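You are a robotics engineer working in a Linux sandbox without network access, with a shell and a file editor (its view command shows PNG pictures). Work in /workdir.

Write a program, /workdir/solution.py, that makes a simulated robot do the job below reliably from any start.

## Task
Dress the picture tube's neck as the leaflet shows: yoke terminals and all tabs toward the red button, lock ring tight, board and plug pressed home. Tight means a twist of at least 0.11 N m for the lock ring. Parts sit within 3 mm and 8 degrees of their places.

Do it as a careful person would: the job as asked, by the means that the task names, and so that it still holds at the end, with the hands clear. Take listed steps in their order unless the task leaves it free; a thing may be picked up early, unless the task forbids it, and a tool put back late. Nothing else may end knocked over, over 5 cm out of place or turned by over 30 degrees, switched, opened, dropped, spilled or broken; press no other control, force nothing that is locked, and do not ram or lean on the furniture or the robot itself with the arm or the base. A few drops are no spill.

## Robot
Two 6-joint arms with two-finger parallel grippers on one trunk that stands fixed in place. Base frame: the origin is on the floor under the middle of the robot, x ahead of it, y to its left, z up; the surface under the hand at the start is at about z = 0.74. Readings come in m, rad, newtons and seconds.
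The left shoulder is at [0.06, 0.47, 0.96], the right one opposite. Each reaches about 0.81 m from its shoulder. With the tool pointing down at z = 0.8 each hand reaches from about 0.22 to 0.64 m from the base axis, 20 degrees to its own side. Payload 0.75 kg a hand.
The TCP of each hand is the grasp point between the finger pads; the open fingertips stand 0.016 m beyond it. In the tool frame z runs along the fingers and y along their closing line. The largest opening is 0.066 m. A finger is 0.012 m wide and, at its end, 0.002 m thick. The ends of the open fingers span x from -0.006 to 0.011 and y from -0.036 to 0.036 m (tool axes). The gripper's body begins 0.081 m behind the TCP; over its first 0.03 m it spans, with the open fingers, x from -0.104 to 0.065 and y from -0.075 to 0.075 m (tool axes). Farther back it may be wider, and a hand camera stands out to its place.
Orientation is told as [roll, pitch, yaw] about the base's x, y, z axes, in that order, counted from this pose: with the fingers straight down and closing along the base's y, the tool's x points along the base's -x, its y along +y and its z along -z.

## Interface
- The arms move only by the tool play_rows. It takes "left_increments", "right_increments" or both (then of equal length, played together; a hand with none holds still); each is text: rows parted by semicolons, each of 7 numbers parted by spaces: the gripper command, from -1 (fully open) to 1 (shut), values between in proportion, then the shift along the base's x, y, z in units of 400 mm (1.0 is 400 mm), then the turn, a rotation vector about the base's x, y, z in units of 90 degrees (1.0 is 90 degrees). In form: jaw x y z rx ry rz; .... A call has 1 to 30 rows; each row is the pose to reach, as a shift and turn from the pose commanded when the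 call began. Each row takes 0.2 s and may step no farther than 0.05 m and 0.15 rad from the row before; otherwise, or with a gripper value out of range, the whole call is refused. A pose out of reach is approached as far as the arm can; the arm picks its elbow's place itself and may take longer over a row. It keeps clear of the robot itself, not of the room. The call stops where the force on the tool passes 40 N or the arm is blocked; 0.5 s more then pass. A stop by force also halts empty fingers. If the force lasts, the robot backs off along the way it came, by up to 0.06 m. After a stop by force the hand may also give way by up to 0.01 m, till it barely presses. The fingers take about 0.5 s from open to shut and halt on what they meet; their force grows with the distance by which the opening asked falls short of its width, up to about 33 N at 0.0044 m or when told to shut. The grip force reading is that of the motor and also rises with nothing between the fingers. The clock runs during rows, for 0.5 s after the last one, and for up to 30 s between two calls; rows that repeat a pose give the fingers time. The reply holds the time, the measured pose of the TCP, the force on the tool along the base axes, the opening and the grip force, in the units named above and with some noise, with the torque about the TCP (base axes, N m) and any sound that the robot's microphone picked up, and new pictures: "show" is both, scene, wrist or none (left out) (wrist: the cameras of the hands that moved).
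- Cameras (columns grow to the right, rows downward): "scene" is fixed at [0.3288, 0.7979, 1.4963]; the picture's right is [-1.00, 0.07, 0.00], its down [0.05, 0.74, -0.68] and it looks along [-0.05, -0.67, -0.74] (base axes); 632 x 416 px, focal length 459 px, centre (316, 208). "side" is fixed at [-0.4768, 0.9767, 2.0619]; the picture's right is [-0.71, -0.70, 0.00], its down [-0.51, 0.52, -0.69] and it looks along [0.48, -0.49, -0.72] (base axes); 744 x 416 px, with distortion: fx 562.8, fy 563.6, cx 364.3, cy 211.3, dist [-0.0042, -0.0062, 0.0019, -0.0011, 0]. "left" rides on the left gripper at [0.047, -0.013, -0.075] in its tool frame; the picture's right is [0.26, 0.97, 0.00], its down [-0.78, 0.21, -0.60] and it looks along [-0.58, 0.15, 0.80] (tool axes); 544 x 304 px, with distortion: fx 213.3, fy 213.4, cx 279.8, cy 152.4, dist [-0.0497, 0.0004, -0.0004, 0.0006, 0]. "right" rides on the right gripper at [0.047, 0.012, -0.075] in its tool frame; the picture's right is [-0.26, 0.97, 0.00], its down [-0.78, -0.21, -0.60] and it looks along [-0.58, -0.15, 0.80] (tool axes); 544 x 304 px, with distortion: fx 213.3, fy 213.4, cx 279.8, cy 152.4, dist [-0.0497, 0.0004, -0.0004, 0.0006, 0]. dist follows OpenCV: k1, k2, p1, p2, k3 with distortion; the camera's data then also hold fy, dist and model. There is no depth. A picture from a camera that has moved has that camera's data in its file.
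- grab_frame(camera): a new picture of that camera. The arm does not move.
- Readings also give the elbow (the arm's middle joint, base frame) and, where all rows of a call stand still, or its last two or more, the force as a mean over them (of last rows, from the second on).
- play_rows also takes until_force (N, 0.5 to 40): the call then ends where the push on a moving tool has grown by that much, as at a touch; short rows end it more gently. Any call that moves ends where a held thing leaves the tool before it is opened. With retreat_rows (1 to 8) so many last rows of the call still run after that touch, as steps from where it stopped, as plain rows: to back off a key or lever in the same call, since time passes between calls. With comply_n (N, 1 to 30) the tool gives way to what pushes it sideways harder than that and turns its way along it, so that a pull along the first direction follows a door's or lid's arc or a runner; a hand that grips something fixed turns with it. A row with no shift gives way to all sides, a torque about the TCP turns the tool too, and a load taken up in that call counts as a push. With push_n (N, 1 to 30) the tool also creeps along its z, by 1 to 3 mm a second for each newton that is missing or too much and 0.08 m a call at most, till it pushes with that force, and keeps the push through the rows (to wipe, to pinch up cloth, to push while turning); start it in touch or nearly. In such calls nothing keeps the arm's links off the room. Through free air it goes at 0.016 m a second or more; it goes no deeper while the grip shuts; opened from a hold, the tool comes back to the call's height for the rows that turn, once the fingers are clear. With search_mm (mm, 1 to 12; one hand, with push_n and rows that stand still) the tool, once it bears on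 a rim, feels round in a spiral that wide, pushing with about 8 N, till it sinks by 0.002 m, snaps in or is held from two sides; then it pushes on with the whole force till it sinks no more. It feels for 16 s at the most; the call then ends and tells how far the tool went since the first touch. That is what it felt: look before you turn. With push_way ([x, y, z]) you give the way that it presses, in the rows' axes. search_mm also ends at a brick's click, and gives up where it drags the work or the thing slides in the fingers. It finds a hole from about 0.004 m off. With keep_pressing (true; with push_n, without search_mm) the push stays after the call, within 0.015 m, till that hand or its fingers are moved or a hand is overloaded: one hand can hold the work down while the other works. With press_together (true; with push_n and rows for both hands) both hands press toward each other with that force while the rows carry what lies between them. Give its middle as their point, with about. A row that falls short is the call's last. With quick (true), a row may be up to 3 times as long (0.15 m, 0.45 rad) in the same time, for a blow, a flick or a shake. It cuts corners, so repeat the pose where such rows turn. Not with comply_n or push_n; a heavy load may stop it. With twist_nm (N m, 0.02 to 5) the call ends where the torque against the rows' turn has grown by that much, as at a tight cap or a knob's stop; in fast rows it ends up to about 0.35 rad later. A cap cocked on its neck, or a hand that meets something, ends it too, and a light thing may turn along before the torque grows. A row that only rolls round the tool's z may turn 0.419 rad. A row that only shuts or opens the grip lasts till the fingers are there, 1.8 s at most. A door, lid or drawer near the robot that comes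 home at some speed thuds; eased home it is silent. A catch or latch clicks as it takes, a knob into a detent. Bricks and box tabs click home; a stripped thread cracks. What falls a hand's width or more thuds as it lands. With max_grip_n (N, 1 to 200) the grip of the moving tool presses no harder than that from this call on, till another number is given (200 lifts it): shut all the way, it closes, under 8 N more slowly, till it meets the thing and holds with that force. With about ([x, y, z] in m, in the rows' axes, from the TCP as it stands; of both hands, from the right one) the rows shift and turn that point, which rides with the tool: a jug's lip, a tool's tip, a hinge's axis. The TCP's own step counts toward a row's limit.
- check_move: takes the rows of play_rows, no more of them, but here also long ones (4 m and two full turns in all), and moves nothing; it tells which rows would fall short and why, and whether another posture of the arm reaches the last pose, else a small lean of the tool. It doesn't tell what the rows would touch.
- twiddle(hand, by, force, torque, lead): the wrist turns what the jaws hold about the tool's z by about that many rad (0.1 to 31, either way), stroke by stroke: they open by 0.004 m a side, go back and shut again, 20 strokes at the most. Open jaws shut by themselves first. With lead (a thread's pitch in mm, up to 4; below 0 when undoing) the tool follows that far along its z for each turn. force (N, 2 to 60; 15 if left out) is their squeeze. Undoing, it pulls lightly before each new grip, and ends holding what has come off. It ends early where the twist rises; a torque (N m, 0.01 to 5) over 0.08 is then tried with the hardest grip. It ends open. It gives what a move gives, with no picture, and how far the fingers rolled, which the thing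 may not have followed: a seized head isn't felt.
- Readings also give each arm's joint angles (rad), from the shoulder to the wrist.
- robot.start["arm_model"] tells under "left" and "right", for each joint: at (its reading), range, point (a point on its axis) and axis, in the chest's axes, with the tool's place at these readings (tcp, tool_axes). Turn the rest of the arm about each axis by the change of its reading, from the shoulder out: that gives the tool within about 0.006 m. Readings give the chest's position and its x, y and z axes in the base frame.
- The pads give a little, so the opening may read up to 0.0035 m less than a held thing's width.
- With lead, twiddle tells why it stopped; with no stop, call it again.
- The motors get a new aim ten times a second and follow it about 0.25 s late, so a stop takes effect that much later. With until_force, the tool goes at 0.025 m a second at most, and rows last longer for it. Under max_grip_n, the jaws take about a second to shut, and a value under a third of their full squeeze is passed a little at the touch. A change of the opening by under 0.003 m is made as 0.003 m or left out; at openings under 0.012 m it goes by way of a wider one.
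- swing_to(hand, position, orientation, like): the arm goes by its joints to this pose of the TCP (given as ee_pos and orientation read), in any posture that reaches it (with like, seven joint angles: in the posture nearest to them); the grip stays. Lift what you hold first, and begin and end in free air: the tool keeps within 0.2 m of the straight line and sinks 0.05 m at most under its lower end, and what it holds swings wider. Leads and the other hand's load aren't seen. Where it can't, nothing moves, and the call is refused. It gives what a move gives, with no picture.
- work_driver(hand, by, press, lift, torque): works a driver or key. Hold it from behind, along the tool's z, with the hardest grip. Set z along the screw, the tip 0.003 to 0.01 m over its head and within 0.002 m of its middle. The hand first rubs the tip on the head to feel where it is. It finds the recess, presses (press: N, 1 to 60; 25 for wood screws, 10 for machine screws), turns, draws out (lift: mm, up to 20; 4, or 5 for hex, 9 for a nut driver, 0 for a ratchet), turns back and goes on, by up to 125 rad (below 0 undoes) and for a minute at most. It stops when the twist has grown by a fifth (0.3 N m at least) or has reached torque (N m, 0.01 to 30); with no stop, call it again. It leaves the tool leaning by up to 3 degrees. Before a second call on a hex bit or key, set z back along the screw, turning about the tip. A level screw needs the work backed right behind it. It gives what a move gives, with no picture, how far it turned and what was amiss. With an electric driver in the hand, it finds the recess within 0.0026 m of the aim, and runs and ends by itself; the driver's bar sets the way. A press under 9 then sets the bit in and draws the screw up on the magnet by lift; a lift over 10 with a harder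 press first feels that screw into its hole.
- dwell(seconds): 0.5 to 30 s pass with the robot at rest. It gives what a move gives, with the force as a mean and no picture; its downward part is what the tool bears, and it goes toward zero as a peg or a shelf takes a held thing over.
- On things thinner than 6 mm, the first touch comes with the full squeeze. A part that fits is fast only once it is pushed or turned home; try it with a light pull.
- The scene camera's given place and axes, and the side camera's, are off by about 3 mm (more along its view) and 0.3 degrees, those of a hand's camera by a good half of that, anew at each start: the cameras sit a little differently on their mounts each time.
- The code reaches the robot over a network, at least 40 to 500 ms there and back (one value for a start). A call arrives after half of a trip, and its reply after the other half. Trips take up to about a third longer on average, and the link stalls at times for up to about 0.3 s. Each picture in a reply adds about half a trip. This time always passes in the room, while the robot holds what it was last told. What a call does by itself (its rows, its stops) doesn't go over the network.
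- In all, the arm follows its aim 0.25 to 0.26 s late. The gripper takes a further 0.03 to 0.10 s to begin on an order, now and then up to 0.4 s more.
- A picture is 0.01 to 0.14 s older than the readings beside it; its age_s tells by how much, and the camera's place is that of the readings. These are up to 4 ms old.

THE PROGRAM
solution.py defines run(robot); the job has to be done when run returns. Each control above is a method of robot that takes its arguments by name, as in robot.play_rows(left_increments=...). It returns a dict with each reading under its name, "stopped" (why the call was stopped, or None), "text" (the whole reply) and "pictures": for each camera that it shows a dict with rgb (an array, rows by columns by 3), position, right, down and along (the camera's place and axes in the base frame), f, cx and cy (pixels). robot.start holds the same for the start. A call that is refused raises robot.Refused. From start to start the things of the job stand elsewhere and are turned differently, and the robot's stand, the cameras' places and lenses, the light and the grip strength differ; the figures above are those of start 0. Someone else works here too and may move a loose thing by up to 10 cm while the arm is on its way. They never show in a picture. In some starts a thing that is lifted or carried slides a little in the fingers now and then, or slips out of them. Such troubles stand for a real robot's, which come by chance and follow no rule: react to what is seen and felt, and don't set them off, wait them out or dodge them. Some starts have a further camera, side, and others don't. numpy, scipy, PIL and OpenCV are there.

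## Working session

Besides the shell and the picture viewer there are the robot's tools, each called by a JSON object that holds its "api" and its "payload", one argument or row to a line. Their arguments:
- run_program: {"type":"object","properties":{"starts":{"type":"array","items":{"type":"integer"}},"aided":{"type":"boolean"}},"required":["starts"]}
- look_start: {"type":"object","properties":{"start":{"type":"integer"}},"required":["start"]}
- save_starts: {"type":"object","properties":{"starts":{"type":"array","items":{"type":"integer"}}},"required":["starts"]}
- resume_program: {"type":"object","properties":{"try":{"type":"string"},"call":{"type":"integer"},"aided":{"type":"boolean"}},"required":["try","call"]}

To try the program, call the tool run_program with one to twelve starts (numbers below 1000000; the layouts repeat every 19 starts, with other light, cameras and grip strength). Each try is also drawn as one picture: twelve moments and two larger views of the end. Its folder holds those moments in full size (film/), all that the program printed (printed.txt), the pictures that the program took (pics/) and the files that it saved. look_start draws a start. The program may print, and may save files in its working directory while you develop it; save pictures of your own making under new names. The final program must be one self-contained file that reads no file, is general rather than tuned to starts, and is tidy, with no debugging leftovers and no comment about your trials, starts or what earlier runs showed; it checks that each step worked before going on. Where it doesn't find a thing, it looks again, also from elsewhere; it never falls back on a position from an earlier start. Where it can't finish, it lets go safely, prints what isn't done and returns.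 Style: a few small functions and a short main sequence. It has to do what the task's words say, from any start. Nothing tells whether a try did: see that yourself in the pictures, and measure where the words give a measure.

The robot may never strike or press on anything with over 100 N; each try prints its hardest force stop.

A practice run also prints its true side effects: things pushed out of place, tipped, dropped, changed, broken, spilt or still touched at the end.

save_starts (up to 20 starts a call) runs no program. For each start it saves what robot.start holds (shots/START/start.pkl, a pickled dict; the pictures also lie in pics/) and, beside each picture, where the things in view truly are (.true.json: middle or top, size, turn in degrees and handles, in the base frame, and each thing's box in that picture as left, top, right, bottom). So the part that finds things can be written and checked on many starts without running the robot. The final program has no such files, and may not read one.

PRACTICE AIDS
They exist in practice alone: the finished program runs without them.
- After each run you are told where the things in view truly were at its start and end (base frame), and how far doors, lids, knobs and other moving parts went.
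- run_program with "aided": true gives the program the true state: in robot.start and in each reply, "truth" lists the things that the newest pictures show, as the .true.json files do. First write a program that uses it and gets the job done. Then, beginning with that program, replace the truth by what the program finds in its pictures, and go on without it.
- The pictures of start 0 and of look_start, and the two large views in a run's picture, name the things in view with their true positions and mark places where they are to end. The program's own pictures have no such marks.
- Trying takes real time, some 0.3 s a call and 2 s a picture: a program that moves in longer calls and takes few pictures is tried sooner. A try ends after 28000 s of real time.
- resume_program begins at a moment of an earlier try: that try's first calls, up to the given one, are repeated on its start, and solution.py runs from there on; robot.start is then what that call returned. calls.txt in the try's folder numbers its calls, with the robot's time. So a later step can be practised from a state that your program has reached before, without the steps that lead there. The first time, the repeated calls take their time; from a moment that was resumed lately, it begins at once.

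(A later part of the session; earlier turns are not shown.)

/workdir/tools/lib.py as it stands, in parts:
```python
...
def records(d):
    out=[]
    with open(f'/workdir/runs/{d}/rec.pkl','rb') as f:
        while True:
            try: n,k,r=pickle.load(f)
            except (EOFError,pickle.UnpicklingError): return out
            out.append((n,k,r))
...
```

View /workdir/start0/pics/000_scene.png

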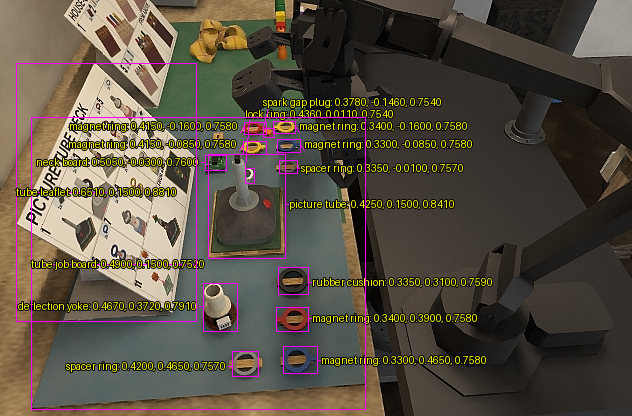

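```bash
cd /workdir; ls runs | tail -30; for r in 035_start4 036_start4 037_start4; do echo "== $r"; ls runs/$r; cut -c1-260 runs/$r/printed.txt | head -60; done
```

```text
022_start0
022_start4
023_start4
024_start0
025_start1
025_start4
026_start4
027_start4
028_start4
029_start4
030_start4
031_start4
032_start3
032_start4
033_start4
034_start4
035_start4
036_start4
037_start4
038_start4
039_start4
040_start4
041_start19
041_start21
041_start23
041_start26
041_start28
041_start29
041_start33
041_start37
== 035_start4
calls.txt
cp_473.pkl
film
film.png
first.txt
from.txt
pics
printed.txt
rec.pkl
solution.py
round 473 tip z 903.1 w 0.0536 [0.0, 1.3, -0.2] [-0.02, -0.02, -0.04] [('defl', [0.373, 0.2, 0.867], -93.0, 0), ('lock', [0.375, 0.2, 0.904], 96.0, 0)]
[ 0.72  0.27  1.69 -0.03  1.17 -0.1 ]
== checkpoint 473 round the lock ring cpu 2
  [474] STOP twiddle the twist at the wrist rose to the torque asked for
  [474] text: fingers rolled: 0.471
  [474] text: strokes: 2
  [474] text: stopped: the twist at the wrist rose to the torque asked for
twiddled 475 tip z 903.0 w 0.0623 [-0.3, 0.9, 0.0] [-0.04, -0.06, -0.13] [('defl', [0.373, 0.201, 0.867], -99.0, 0), ('magn', [0.37, 0.201, 0.868], -100.0, 0), ('magn', [0.371, 0.202, 0.864], -101.0, 0), ('magn', [0.37, 0.201, 0.875], -95.0, 0), ('magn', [0.37
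[ 0.72  0.27  1.69 -0.02  1.16 -1.01] [-0.   -0.    0.17]
  [476] STOP twiddle the twist at the wrist rose to the torque asked for
  [476] text: fingers rolled: 0.332
  [476] text: strokes: 2
  [476] text: stopped: the twist at the wrist rose to the torque asked for
twiddled 477 tip z 902.6 w 0.0632 [-0.6, -0.1, 0.5] [-0.03, 0.0, -0.07] [('defl', [0.373, 0.2, 0.867], -100.0, 0), ('magn', [0.371, 0.201, 0.868], -101.0, 0), ('magn', [0.371, 0.202, 0.864], -102.0, 0), ('magn', [0.37, 0.2, 0.875], -96.0, 0), ('magn', [0.37, 0
[ 0.72  0.27  1.69 -0.02  1.16 -1.78] [-0.   -0.    0.17]
== 036_start4
calls.txt
cp_509.pkl
film
film.png
first.txt
from.txt
pics
printed.txt
rec.pkl
solution.py
gripped 476 tip z 903.3 w 0.0409 [-3.4, 2.8, 0.5] [-0.03, -0.11, -0.01] [('defl', [0.373, 0.199, 0.867], -94.0, 0), ('lock', [0.376, 0.199, 0.904], 97.0, 0)]
pressed 477 tip z 903.3 w 0.0409 [-2.8, 1.4, 10.8] [0.03, -0.09, 0.03] [('defl', [0.373, 0.199, 0.867], -94.0, 0), ('lock', [0.375, 0.199, 0.904], 97.0, 0)]
[0. 0. 0. 0. 0. 0.]
turned 478 tip z 902.0 w 0.0409 [1.1, -2.4, 10.4] [0.12, -0.01, 0.16] [('defl', [0.372, 0.2, 0.867], -95.0, 1), ('lock', [0.375, 0.2, 0.903], -52.0, 1)]
turned 479 tip z 901.3 w 0.0409 [-3.6, 1.3, 9.2] [0.16, 0.01, 0.15] [('defl', [0.372, 0.2, 0.867], -96.0, 0), ('lock', [0.375, 0.2, 0.902], 159.0, 0)]
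open 482 tip z 901.4 w 0.0539 [-2.7, 0.6, -0.8] [-0.05, -0.04, -0.01] [('defl', [0.372, 0.2, 0.867], -96.0, 0), ('magn', [0.369, 0.201, 0.868], -96.0, 0), ('magn', [0.37, 0.201, 0.864], -98.0, 0), ('magn', [0.37, 0.2, 0.875], -91.0, 0), ('magn', [0.37, 0.2, 0.
[ 0.73  0.28  1.69 -0.03  1.18 -2.59] [ -2.41   0.13 169.05]
gripped 485 tip z 902.1 w 0.0406 [3.7, -2.2, 0.3] [0.08, 0.12, -0.03] [('defl', [0.372, 0.2, 0.867], -96.0, 0), ('lock', [0.375, 0.2, 0.902], 160.0, 0)]
pressed 486 tip z 902.4 w 0.0406 [-2.1, 2.6, 10.7] [-0.19, -0.01, 0.02] [('defl', [0.372, 0.2, 0.867], -96.0, 0), ('lock', [0.375, 0.2, 0.902], 160.0, 0)]
[ 0.  2. -4.  0.  2.  0.]
turned 487 tip z 900.5 w 0.0406 [5.2, -3.6, 11.6] [0.14, 0.02, 0.16] [('defl', [0.372, 0.201, 0.867], -96.0, 0), ('lock', [0.375, 0.2, 0.901], 12.0, 0)]
turned 488 tip z 899.2 w 0.0406 [0.0, -0.5, 7.7] [0.14, -0.08, 0.16] [('defl', [0.372, 0.201, 0.867], -97.0, 0), ('lock', [0.375, 0.2, 0.9], -137.0, 0)]
open 491 tip z 899.4 w 0.0536 [-3.8, 2.1, -1.6] [-0.05, -0.04, 0.11] [('defl', [0.372, 0.201, 0.867], -97.0, 0), ('magn', [0.369, 0.201, 0.868], -97.0, 0), ('magn', [0.37, 0.202, 0.864], -99.0, 0), ('magn', [0.37, 0.2, 0.875], -92.0, 0), ('magn', [0.37, 0.2, 0
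[ 0.73  0.29  1.69 -0.03  1.18 -2.6 ] [ -1.57   0.38 167.07]
gripped 494 tip z 901.1 w 0.0403 [2.6, -3.1, 0.1] [0.07, 0.04, 0.01] [('defl', [0.372, 0.201, 0.867], -97.0, 0), ('lock', [0.375, 0.2, 0.901], -137.0, 0)]
pressed 495 tip z 901.1 w 0.0403 [1.8, -0.5, 12.4] [0.09, 0.07, -0.03] [('defl', [0.372, 0.201, 0.867], -97.0, 0), ('lock', [0.375, 0.2, 0.9], -137.0, 0)]
[ 0.  0.  0.  0. -2.  0.]
turned 496 tip z 898.8 w 0.04 [0.1, -0.1, 8.6] [0.04, 0.05, 0.16] [('defl', [0.372, 0.201, 0.867], -97.0, 0), ('lock', [0.375, 0.2, 0.9], 77.0, 0)]
turned 497 tip z 897.4 w 0.0397 [2.9, -3.3, 7.8] [0.25, 0.0, 0.08] [('defl', [0.372, 0.201, 0.867], -98.0, 0), ('lock', [0.375, 0.2, 0.899], -71.0, 0)]
open 500 tip z 897.3 w 0.0539 [0.6, 0.9, -1.9] [-0.02, -0.05, -0.11] [('defl', [0.372, 0.201, 0.867], -98.0, 0), ('magn', [0.369, 0.201, 0.868], -98.0, 0), ('magn', [0.37, 0.202, 0.864], -100.0, 0), ('magn', [0.37, 0.2, 0.875], -92.0, 0), ('magn', [0.37, 0.2, 
[ 0.73  0.29  1.68 -0.03  1.18 -2.6 ] [ -1.29   0.31 165.  ]
gripped 503 tip z 897.7 w 0.0397 [-1.6, 1.6, -0.2] [-0.02, -0.07, -0.16] [('defl', [0.372, 0.201, 0.867], -98.0, 0), ('lock', [0.374, 0.2, 0.899], -71.0, 0)]
pressed 504 tip z 897.7 w 0.0397 [-0.1, 1.0, 10.7] [-0.18, 0.07, 0.02] [('defl', [0.372, 0.201, 0.867], -98.0, 0), ('lock', [0.374, 0.2, 0.899], -71.0, 0)]
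[-2.  0.  0.  2. -2.  0.]
turned 505 tip z 896.9 w 0.0397 [1.9, -1.7, 8.5] [0.26, -0.09, 0.1] [('defl', [0.372, 0.201, 0.867], -98.0, 0), ('lock', [0.375, 0.2, 0.898], 141.0, 0)]
turned 506 tip z 894.8 w 0.0397 [1.8, -1.2, 7.3] [0.07, -0.11, 0.35] [('defl', [0.375, 0.203, 0.867], 171.0, 0), ('lock', [0.375, 0.2, 0.898], -6.0, 0)]
open 509 tip z 895.0 w 0.0536 [-2.5, 1.2, -1.2] [-0.04, -0.03, -0.14] [('defl', [0.375, 0.203, 0.867], 171.0, 0), ('magn', [0.376, 0.206, 0.868], 171.0, 0), ('magn', [0.376, 0.205, 0.864], 169.0, 0), ('magn', [0.375, 0.205, 0.875], 176.0, 0), ('magn', [0.375, 
[ 0.73  0.3   1.68 -0.03  1.18 -2.58] [ -1.5    0.35 162.74]
== checkpoint 509 turned cpu 3
== 037_start4
calls.txt
cp_514.pkl
film
film.png
first.txt
from.txt
pics
printed.txt
rec.pkl
solution.py
gripped 511 tip z 896.7 w 0.0397 [0.7, 0.1, 0.4] [-0.01, -0.03, -0.03] [('defl', [0.375, 0.203, 0.867], 171.0, 0), ('lock', [0.375, 0.2, 0.898], -7.0, 0)]
back 512 tip z 897.7 w 0.0397 [-2.1, 1.8, 0.5] [-0.27, -0.29, -0.02] [('defl', [0.372, 0.2, 0.868], -90.0, 1), ('lock', [0.375, 0.2, 0.899], 93.0, 1)]
open 514 tip z 897.5 w 0.0536 [-2.9, 1.6, -1.6] [-0.06, -0.06, 0.02] [('defl', [0.372, 0.2, 0.867], -90.0, 0), ('lock', [0.375, 0.2, 0.898], 93.0, 0)]
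== checkpoint 514 aligned cpu 1
pressed 0 516 tip z 897.8 w 0.0397 [1.3, -1.8, 3.1] [0.01, 0.15, 0.03] [('defl', [0.372, 0.2, 0.867], -90.0, 0), ('lock', [0.375, 0.2, 0.898], 93.0, 0)]
   turned 517 tip z 897.8 w 0.0397 [1.0, -1.5, 3.5] [0.12, 0.03, 0.26] [('defl', [0.372, 0.201, 0.867], -95.0, 0), ('lock', [0.375, 0.2, 0.898], 87.0, 0)]
   turned 518 tip z 897.5 w 0.0397 [-2.2, 1.8, -0.3] [-0.11, -0.18, 0.22] [('defl', [0.373, 0.201, 0.867], -102.0, 0), ('lock', [0.375, 0.201, 0.898], 80.0, 0)]
   turned 519 tip z 897.5 w 0.0397 [0.2, 0.8, 3.2] [0.04, -0.07, 0.23] [('defl', [0.373, 0.201, 0.867], -109.0, 0), ('lock', [0.375, 0.201, 0.898], 73.0, 0)]
 open 521 tip z 898.6 w 0.0536 [-3.7, 2.9, -2.0] [-0.03, -0.05, -0.01] [('defl', [0.373, 0.201, 0.867], -109.0, 0), ('lock', [0.375, 0.201, 0.898], 73.0, 0)]
pressed 6 523 tip z 898.3 w 0.0397 [-2.4, 2.7, 4.4] [-0.29, -0.37, 0.02] [('defl', [0.373, 0.201, 0.867], -109.0, 0), ('lock', [0.376, 0.2, 0.898], 73.0, 0)]
   turned 524 tip z 898.7 w 0.0397 [2.4, -2.9, 8.7] [-0.04, -0.05, 0.26] [('defl', [0.373, 0.201, 0.867], -115.0, 0), ('lock', [0.376, 0.2, 0.898], 67.0, 0)]
   turned 525 tip z 898.7 w 0.0397 [-2.0, 1.1, 3.5] [-0.29, -0.33, 0.23] [('defl', [0.374, 0.202, 0.867], -121.0, 0), ('lock', [0.376, 0.2, 0.898], 60.0, 0)]
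   turned 526 tip z 898.7 w 0.0397 [0.6, -0.8, 7.5] [-0.01, -0.01, 0.3] [('defl', [0.374, 0.202, 0.867], -128.0, 0), ('lock', [0.376, 0.2, 0.898], 53.0, 0)]
 open 528 tip z 898.7 w 0.0536 [-0.6, -0.3, -1.3] [-0.05, -0.05, -0.01] [('defl', [0.374, 0.202, 0.867], -128.0, 0), ('lock', [0.376, 0.2, 0.898], 53.0, 0)]
pressed 12 530 tip z 898.2 w 0.0397 [-1.5, 1.2, 8.4] [-0.35, -0.33, 0.03] [('defl', [0.374, 0.202, 0.867], -128.0, 0), ('lock', [0.376, 0.2, 0.898], 53.0, 0)]
   turned 531 tip z 897.9 w 0.0397 [-2.6, 1.7, 10.1] [-0.14, -0.17, 0.4] [('defl', [0.374, 0.202, 0.867], -133.0, 0), ('lock', [0.376, 0.2, 0.898], 48.0, 0)]
   turned 532 tip z 897.9 w 0.0397 [1.5, -2.0, 13.2] [0.1, 0.12, 0.44] [('defl', [0.374, 0.202, 0.867], -139.0, 0), ('lock', [0.375, 0.201, 0.898], 41.0, 0)]
   turned 533 tip z 897.9 w 0.0397 [-2.4, 2.3, 10.1] [-0.11, -0.16, 0.35] [('defl', [0.374, 0.203, 0.867], -145.0, 0), ('lock', [0.376, 0.2, 0.898], 34.0, 0)]
 open 535 tip z 898.7 w 0.0536 [3.1, -2.3, 0.6] [0.01, 0.0, -0.14] [('defl', [0.374, 0.203, 0.867], -145.0, 0), ('lock', [0.376, 0.2, 0.898], 34.0, 0)]
pressed 20 537 tip z 898.1 w 0.0397 [4.6, -3.0, 16.1] [-0.05, 0.14, -0.01] [('defl', [0.374, 0.203, 0.867], -145.0, 0), ('lock', [0.376, 0.2, 0.898], 34.0, 0)]
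   turned 538 tip z 897.0 w 0.0397 [0.7, -1.6, 16.1] [0.0, 0.05, 0.49] [('defl', [0.374, 0.203, 0.867], -149.0, 0), ('lock', [0.375, 0.201, 0.898], 29.0, 0)]
   turned 539 tip z 897.0 w 0.0397 [-1.8, 1.9, 14.8] [-0.11, -0.05, 0.51] [('defl', [0.374, 0.203, 0.867], -155.0, 0), ('lock', [0.375, 0.201, 0.898], 23.0, 0)]
   turned 540 tip z 897.0 w 0.0397 [1.1, -1.8, 14.7] [-0.03, -0.05, 0.47] [('defl', [0.375, 0.203, 0.867], -161.0, 0), ('lock', [0.375, 0.201, 0.898], 16.0, 0)]
 open 542 tip z 897.5 w 0.0539 [-2.0, 2.9, -0.9] [0.03, 0.04, -0.13] [('defl', [0.375, 0.203, 0.867], -161.0, 0), ('lock', [0.375, 0.201, 0.898], 16.0, 0)]
pressed 28 544 tip z 896.7 w 0.0397 [-1.3, 2.0, 19.1] [-0.29, -0.04, 0.04] [('defl', [0.375, 0.203, 0.867], -161.0, 0), ('lock', [0.375, 0.201, 0.898], 16.0, 0)]
   turned 545 tip z 896.3 w 0.04 [1.6, -1.9, 21.4] [-0.16, 0.06, 0.58] [('defl', [0.375, 0.203, 0.867], -165.0, 0), ('lock', [0.375, 0.201, 0.898], 12.0, 0)]
   turned 546 tip z 896.3 w 0.04 [0.4, -1.5, 21.0] [-0.13, 0.03, 0.57] [('defl', [0.375, 0.203, 0.867], -171.0, 0), ('lock', [0.375, 0.201, 0.898], 5.0, 0)]
   turned 547 tip z 895.4 w 0.04 [0.5, -1.5, 18.4] [-0.2, 0.04, 0.56] [('defl', [0.375, 0.203, 0.867], -176.0, 0), ('lock', [0.375, 0.201, 0.898], -1.0, 0)]
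 open 549 tip z 896.0 w 0.0539 [-5.5, 4.0, -0.4] [0.05, 0.04, -0.11] [('defl', [0.375, 0.203, 0.867], -177.0, 0), ('lock', [0.375, 0.201, 0.898], -1.0, 0)]
```

```bash
cd /workdir; for r in 038_start4 039_start4 040_start4; do echo "== $r"; cut -c1-260 runs/$r/printed.txt | tail -40; done; python3 - <<'E'
import sys; sys.path.insert(0,'tools')
from lib import *
R=records('037_start4')
for n,k,r in R[:60]:
    if n=='play_rows':
        rows=[v for kk,v in k.items() if 'incr' in kk][0].split(';')
        print(n,len(rows),rows[-1],{kk:v for kk,v in k.items() if 'incr' not in kk},r['stopped'])
E
```

```text
== 038_start4
[('tube', array([376.3, 198.5, 748.4]), 180), ('cushion', array([374.3, 199.4, 816.8]), -45), ('yoke', array([375.8, 199.1, 824.7]), 178), ('red ring', array([376. , 199.4, 861.3]), 178), ('red ring', array([375.4, 199.2, 865.7]), 179), ('spacer', array([376.7
== checkpoint 516 board cpu 1
board left cost 0.00 lean 8 True [ 0.91  1.02  0.86 -0.04  1.11  0.04] cpu 1 839.2
   mark [ 0.17 -0.07  0.36 -0.22 -0.32 -0.05] True 0.8
   mark [ 0.26 -0.04  0.02 -0.01  0.   -0.  ] True 0.81
   width 0.0115 0.012 28.9 [-0.07 -0.05 -0.26  0.13 -0.1  -0.45]
   grip [0.4  0.72] [ 0.08  1.02  0.59  0.67 -0.14 -1.44] 0.0115
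== checkpoint 537 board held cpu 3
   grip [0.66 0.82] [-1.44 -0.47  0.63 -0.22  1.38  1.24] 0.0115
   miss [-0.44  0.58  0.36 -1.28  0.51  1.14] shift [ 0.16 -0.09  0.11]
above 545 tip z 955.8 w 0.0115 [2.4, -1.8, 0.8] [0.07, 0.03, 0.04] [('neck', [0.376, 0.2, 0.952], -89.0, 0)]
== checkpoint 545 board above cpu 4
   miss [ 0.35 -0.35 -1.15  0.   -0.12 -0.16] shift [ 0.2  -0.47  0.2 ]
mouth 547 tip z 950.4 w 0.0115 [0.6, 0.5, 0.1] [0.05, 0.05, -0.03] [('neck', [0.376, 0.201, 0.946], -90.0, 1)]
wiggled 550 tip z 942.9 w 0.0115 [2.2, -4.1, -0.3] [0.1, 0.02, 0.09] [('neck', [0.375, 0.2, 0.939], -90.0, 1)]
== checkpoint 550 board started cpu 4
to 3 551 tip z 942.5 w 0.0115 [-2.6, 1.2, -0.1] [0.12, 0.03, 0.04] [('neck', [0.375, 0.2, 0.939], -90.0, 1)]
to 1 552 tip z 941.3 w 0.0115 [1.0, -2.8, 4.0] [0.19, 0.17, 0.03] [('neck', [0.375, 0.2, 0.937], -90.0, 1)]
to -1 553 tip z 939.3 w 0.0115 [-3.4, 1.5, 3.4] [0.07, -0.06, -0.11] [('neck', [0.375, 0.2, 0.936], -90.0, 1)]
to -3 554 tip z 939.4 w 0.0115 [-1.8, -0.1, 7.3] [0.2, 0.13, -0.09] [('neck', [0.375, 0.2, 0.936], -90.0, 1)]
end 555 tip z 939.7 w 0.0115 [-1.8, -0.1, 7.3] [0.2, 0.13, -0.09] [('neck', [0.375, 0.2, 0.936], -90.0, 1)]
== 039_start4
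down 551 tip z 940.7 w 0.0115 [-3.2, 1.6, -2.8] [-0.06, -0.06, 0.09] [('neck', [0.375, 0.2, 0.937], -90.0, 1)]
open 552 tip z 940.7 w 0.0214 [-3.1, 2.9, -2.0] [-0.06, -0.06, 0.05] [('neck', [0.375, 0.2, 0.936], -90.0, 0)]
up 554 tip z 972.2 w 0.0214 [-2.5, 1.2, -0.4] [0.03, 0.02, 0.05] [('neck', [0.375, 0.2, 0.936], -90.0, 0)]
[ 0.33 -0.31  1.91  0.16  1.98 -0.03]
[ 0.49 -0.38  2.06  0.27  2.11  0.21]
== checkpoint 563 over board cpu 1
pressed 0 564 tip z 950.6 w 0.0 [-0.5, 0.3, 2.8] [-0.03, -0.02, 0.05] [('neck', [0.375, 0.2, 0.936], -90.0, 0)]
pressed 4 565 tip z 948.1 w 0.0 [0.9, -0.2, 2.7] [0.01, 0.07, 0.03] [('neck', [0.375, 0.2, 0.936], -90.0, 0)]
pressed 8 566 tip z 947.5 w 0.0 [-0.5, 0.3, 7.4] [0.04, 0.08, 0.06] [('neck', [0.375, 0.2, 0.936], -90.0, 0)]
pressed 12 567 tip z 947.5 w 0.0 [-1.1, 1.7, 9.5] [-0.1, -0.01, 0.06] [('neck', [0.375, 0.2, 0.936], -90.0, 0)]
pressed 16 568 tip z 947.5 w 0.0 [-0.6, 1.1, 9.8] [-0.12, -0.05, 0.0] [('neck', [0.375, 0.2, 0.936], -90.0, 0)]
pressed 20 569 tip z 948.1 w 0.0 [-0.1, -0.6, 13.4] [-0.14, 0.01, 0.02] [('neck', [0.375, 0.2, 0.936], -90.0, 0)]
  [570] text: heard: snap
pressed 24 570 tip z 947.2 w 0.0 [1.9, -2.5, 17.5] [-0.11, 0.05, 0.05] [('neck', [0.375, 0.2, 0.935], -90.0, 0)]
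pressed 28 571 tip z 946.4 w 0.0 [-1.2, 0.5, 16.4] [-0.21, -0.01, 0.01] [('neck', [0.375, 0.2, 0.935], -90.0, 0)]
pressed 32 572 tip z 946.4 w 0.0 [0.1, 0.5, 19.5] [-0.09, -0.05, 0.06] [('neck', [0.375, 0.2, 0.935], -90.0, 0)]
pressed 36 573 tip z 946.4 w 0.0 [-1.0, 1.1, 23.3] [-0.03, 0.08, 0.1] [('neck', [0.375, 0.2, 0.935], -90.0, 0)]
pressed 4 574 tip z 946.7 w 0.0 [-0.8, 0.9, 2.8] [0.01, 0.06, 0.01] [('neck', [0.375, 0.2, 0.935], -90.0, 0)]
pressed 0 575 tip z 946.7 w 0.0 [-0.8, -0.5, 1.5] [0.04, 0.01, 0.01] [('neck', [0.375, 0.2, 0.935], -90.0, 0)]
up 577 tip z 968.6 w 0.0 [1.2, 0.5, -1.0] [0.07, 0.07, -0.06] [('neck', [0.375, 0.2, 0.935], -90.0, 0)]
[ 0.57 -0.35  1.73  0.27  2.14  0.3 ]
== checkpoint 577 plug cpu 1
== 040_start4
   direct inf ferry inf 48 3.874340729
Traceback (most recent call last):
  File "solution.py", line 1550, in run
    exec(open('/workdir/dev/trials.py').read(),{**globals(),'bench':bench,'robot':bench.robot})
    ~~~~^^^^^^^^^^^^^^^^^^^^^^^^^^^^^^^^^^^^^^^^^^^^^^^^^^^^^^^^^^^^^^^^^^^^^^^^^^^^^^^^^^^^^^^
  File "<string>", line 1, in <module>
  File "solution.py", line 1477, in fetch
    raise Trouble(f"no way is found to bring the {name} to the neck")
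<run_path>.Trouble: no way is found to bring the plug to the neck
play_rows 4 -0.636364 -0.000556 0.000151 0.004362 0.000775 0.000380 -0.000182 {} None
play_rows 3 1.000000 0.000000 0.000000 0.000000 -0.000000 -0.000000 -0.000000 {'max_grip_n': 200} None
play_rows 21 1.000000 0.000319 0.000107 0.000265 -0.022935 -0.019770 1.099885 {} None
play_rows 3 -0.636364 0.000000 0.000000 0.000000 0.000000 -0.000000 -0.000000 {'max_grip_n': 200} None
play_rows 3 1.000000 0.000000 0.000000 0.000000 0.000000 -0.000000 -0.000000 {'max_grip_n': 200} None
play_rows 5 1.000000 -0.005432 0.004855 -0.014624 0.008709 0.009758 0.000762 {} None
play_rows 3 1.000000 0.000000 0.000000 0.000000 0.000399 0.002409 -0.076355 {} None
play_rows 3 1.000000 0.000000 0.000000 0.000000 0.000399 0.002409 -0.076355 {} None
play_rows 3 1.000000 0.000000 0.000000 0.000000 0.000399 0.002409 -0.076355 {} None
play_rows 2 1.000000 0.008444 -0.004992 0.016144 -0.005798 -0.010228 0.007996 {} None
play_rows 3 -0.636364 0.000000 0.000000 0.000000 0.000000 -0.000000 0.000000 {'max_grip_n': 200} None
play_rows 3 1.000000 0.000000 0.000000 0.000000 0.000000 -0.000000 0.000000 {'max_grip_n': 200} None
play_rows 5 1.000000 -0.009351 0.007105 -0.024047 0.013012 0.016395 -0.000662 {} None
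play_rows 3 1.000000 0.000000 0.000000 0.000000 -0.000364 0.003286 -0.076323 {} None
play_rows 3 1.000000 0.000000 0.000000 0.000000 -0.000364 0.003286 -0.076323 {} None
play_rows 3 1.000000 0.000000 0.000000 0.000000 -0.000364 0.003286 -0.076323 {} None
play_rows 2 1.000000 0.010013 -0.008861 0.027236 -0.012229 -0.014073 0.009599 {} None
play_rows 3 -0.636364 0.000000 0.000000 0.000000 -0.000000 -0.000000 0.000000 {'max_grip_n': 200} None
play_rows 3 1.000000 0.000000 0.000000 0.000000 -0.000000 -0.000000 0.000000 {'max_grip_n': 200} None
play_rows 5 1.000000 -0.011663 0.010346 -0.036925 0.017324 0.019573 -0.001272 {} None
play_rows 3 1.000000 0.000000 0.000000 0.000000 -0.001056 0.003904 -0.076287 {} None
play_rows 3 1.000000 0.000000 0.000000 0.000000 -0.001056 0.003904 -0.076287 {} None
play_rows 3 1.000000 0.000000 0.000000 0.000000 -0.001056 0.003904 -0.076287 {} None
play_rows 2 1.000000 0.011522 -0.008638 0.034800 -0.016473 -0.017345 0.014514 {} None
play_rows 3 -0.636364 0.000000 0.000000 0.000000 0.000000 0.000000 -0.000000 {'max_grip_n': 200} None
play_rows 3 1.000000 0.000000 0.000000 0.000000 0.000000 0.000000 -0.000000 {'max_grip_n': 200} None
play_rows 5 1.000000 -0.018023 0.013185 -0.047867 0.023551 0.026647 -0.002511 {} None
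play_rows 3 1.000000 0.000000 0.000000 0.000000 -0.002224 0.004753 -0.076214 {} None
play_rows 3 1.000000 0.000000 0.000000 0.000000 -0.002224 0.004753 -0.076214 {} None
play_rows 3 1.000000 0.000000 0.000000 0.000000 -0.002224 0.004753 -0.076214 {} None
play_rows 2 1.000000 0.016441 -0.012391 0.045764 -0.021701 -0.024541 0.017436 {} None
play_rows 3 -0.636364 0.000000 0.000000 0.000000 -0.000000 0.000000 -0.000000 {'max_grip_n': 200} None
play_rows 3 1.000000 0.000000 0.000000 0.000000 -0.000000 0.000000 -0.000000 {'max_grip_n': 200} None
play_rows 5 1.000000 -0.020255 0.017910 -0.061437 0.029721 0.033708 -0.001239 {} None
play_rows 3 1.000000 0.000000 0.000000 0.000000 -0.003407 0.005693 -0.076106 {} None
play_rows 3 1.000000 0.000000 0.000000 0.000000 -0.003407 0.005693 -0.076106 {} None
play_rows 3 1.000000 0.000000 0.000000 0.000000 -0.003407 0.005693 -0.076106 {} None
play_rows 2 1.000000 0.021848 -0.017597 0.057564 -0.029897 -0.031467 0.017508 {} None
play_rows 3 -0.636364 0.000000 0.000000 0.000000 0.000000 0.000000 -0.000000 {'max_grip_n': 200} None
```

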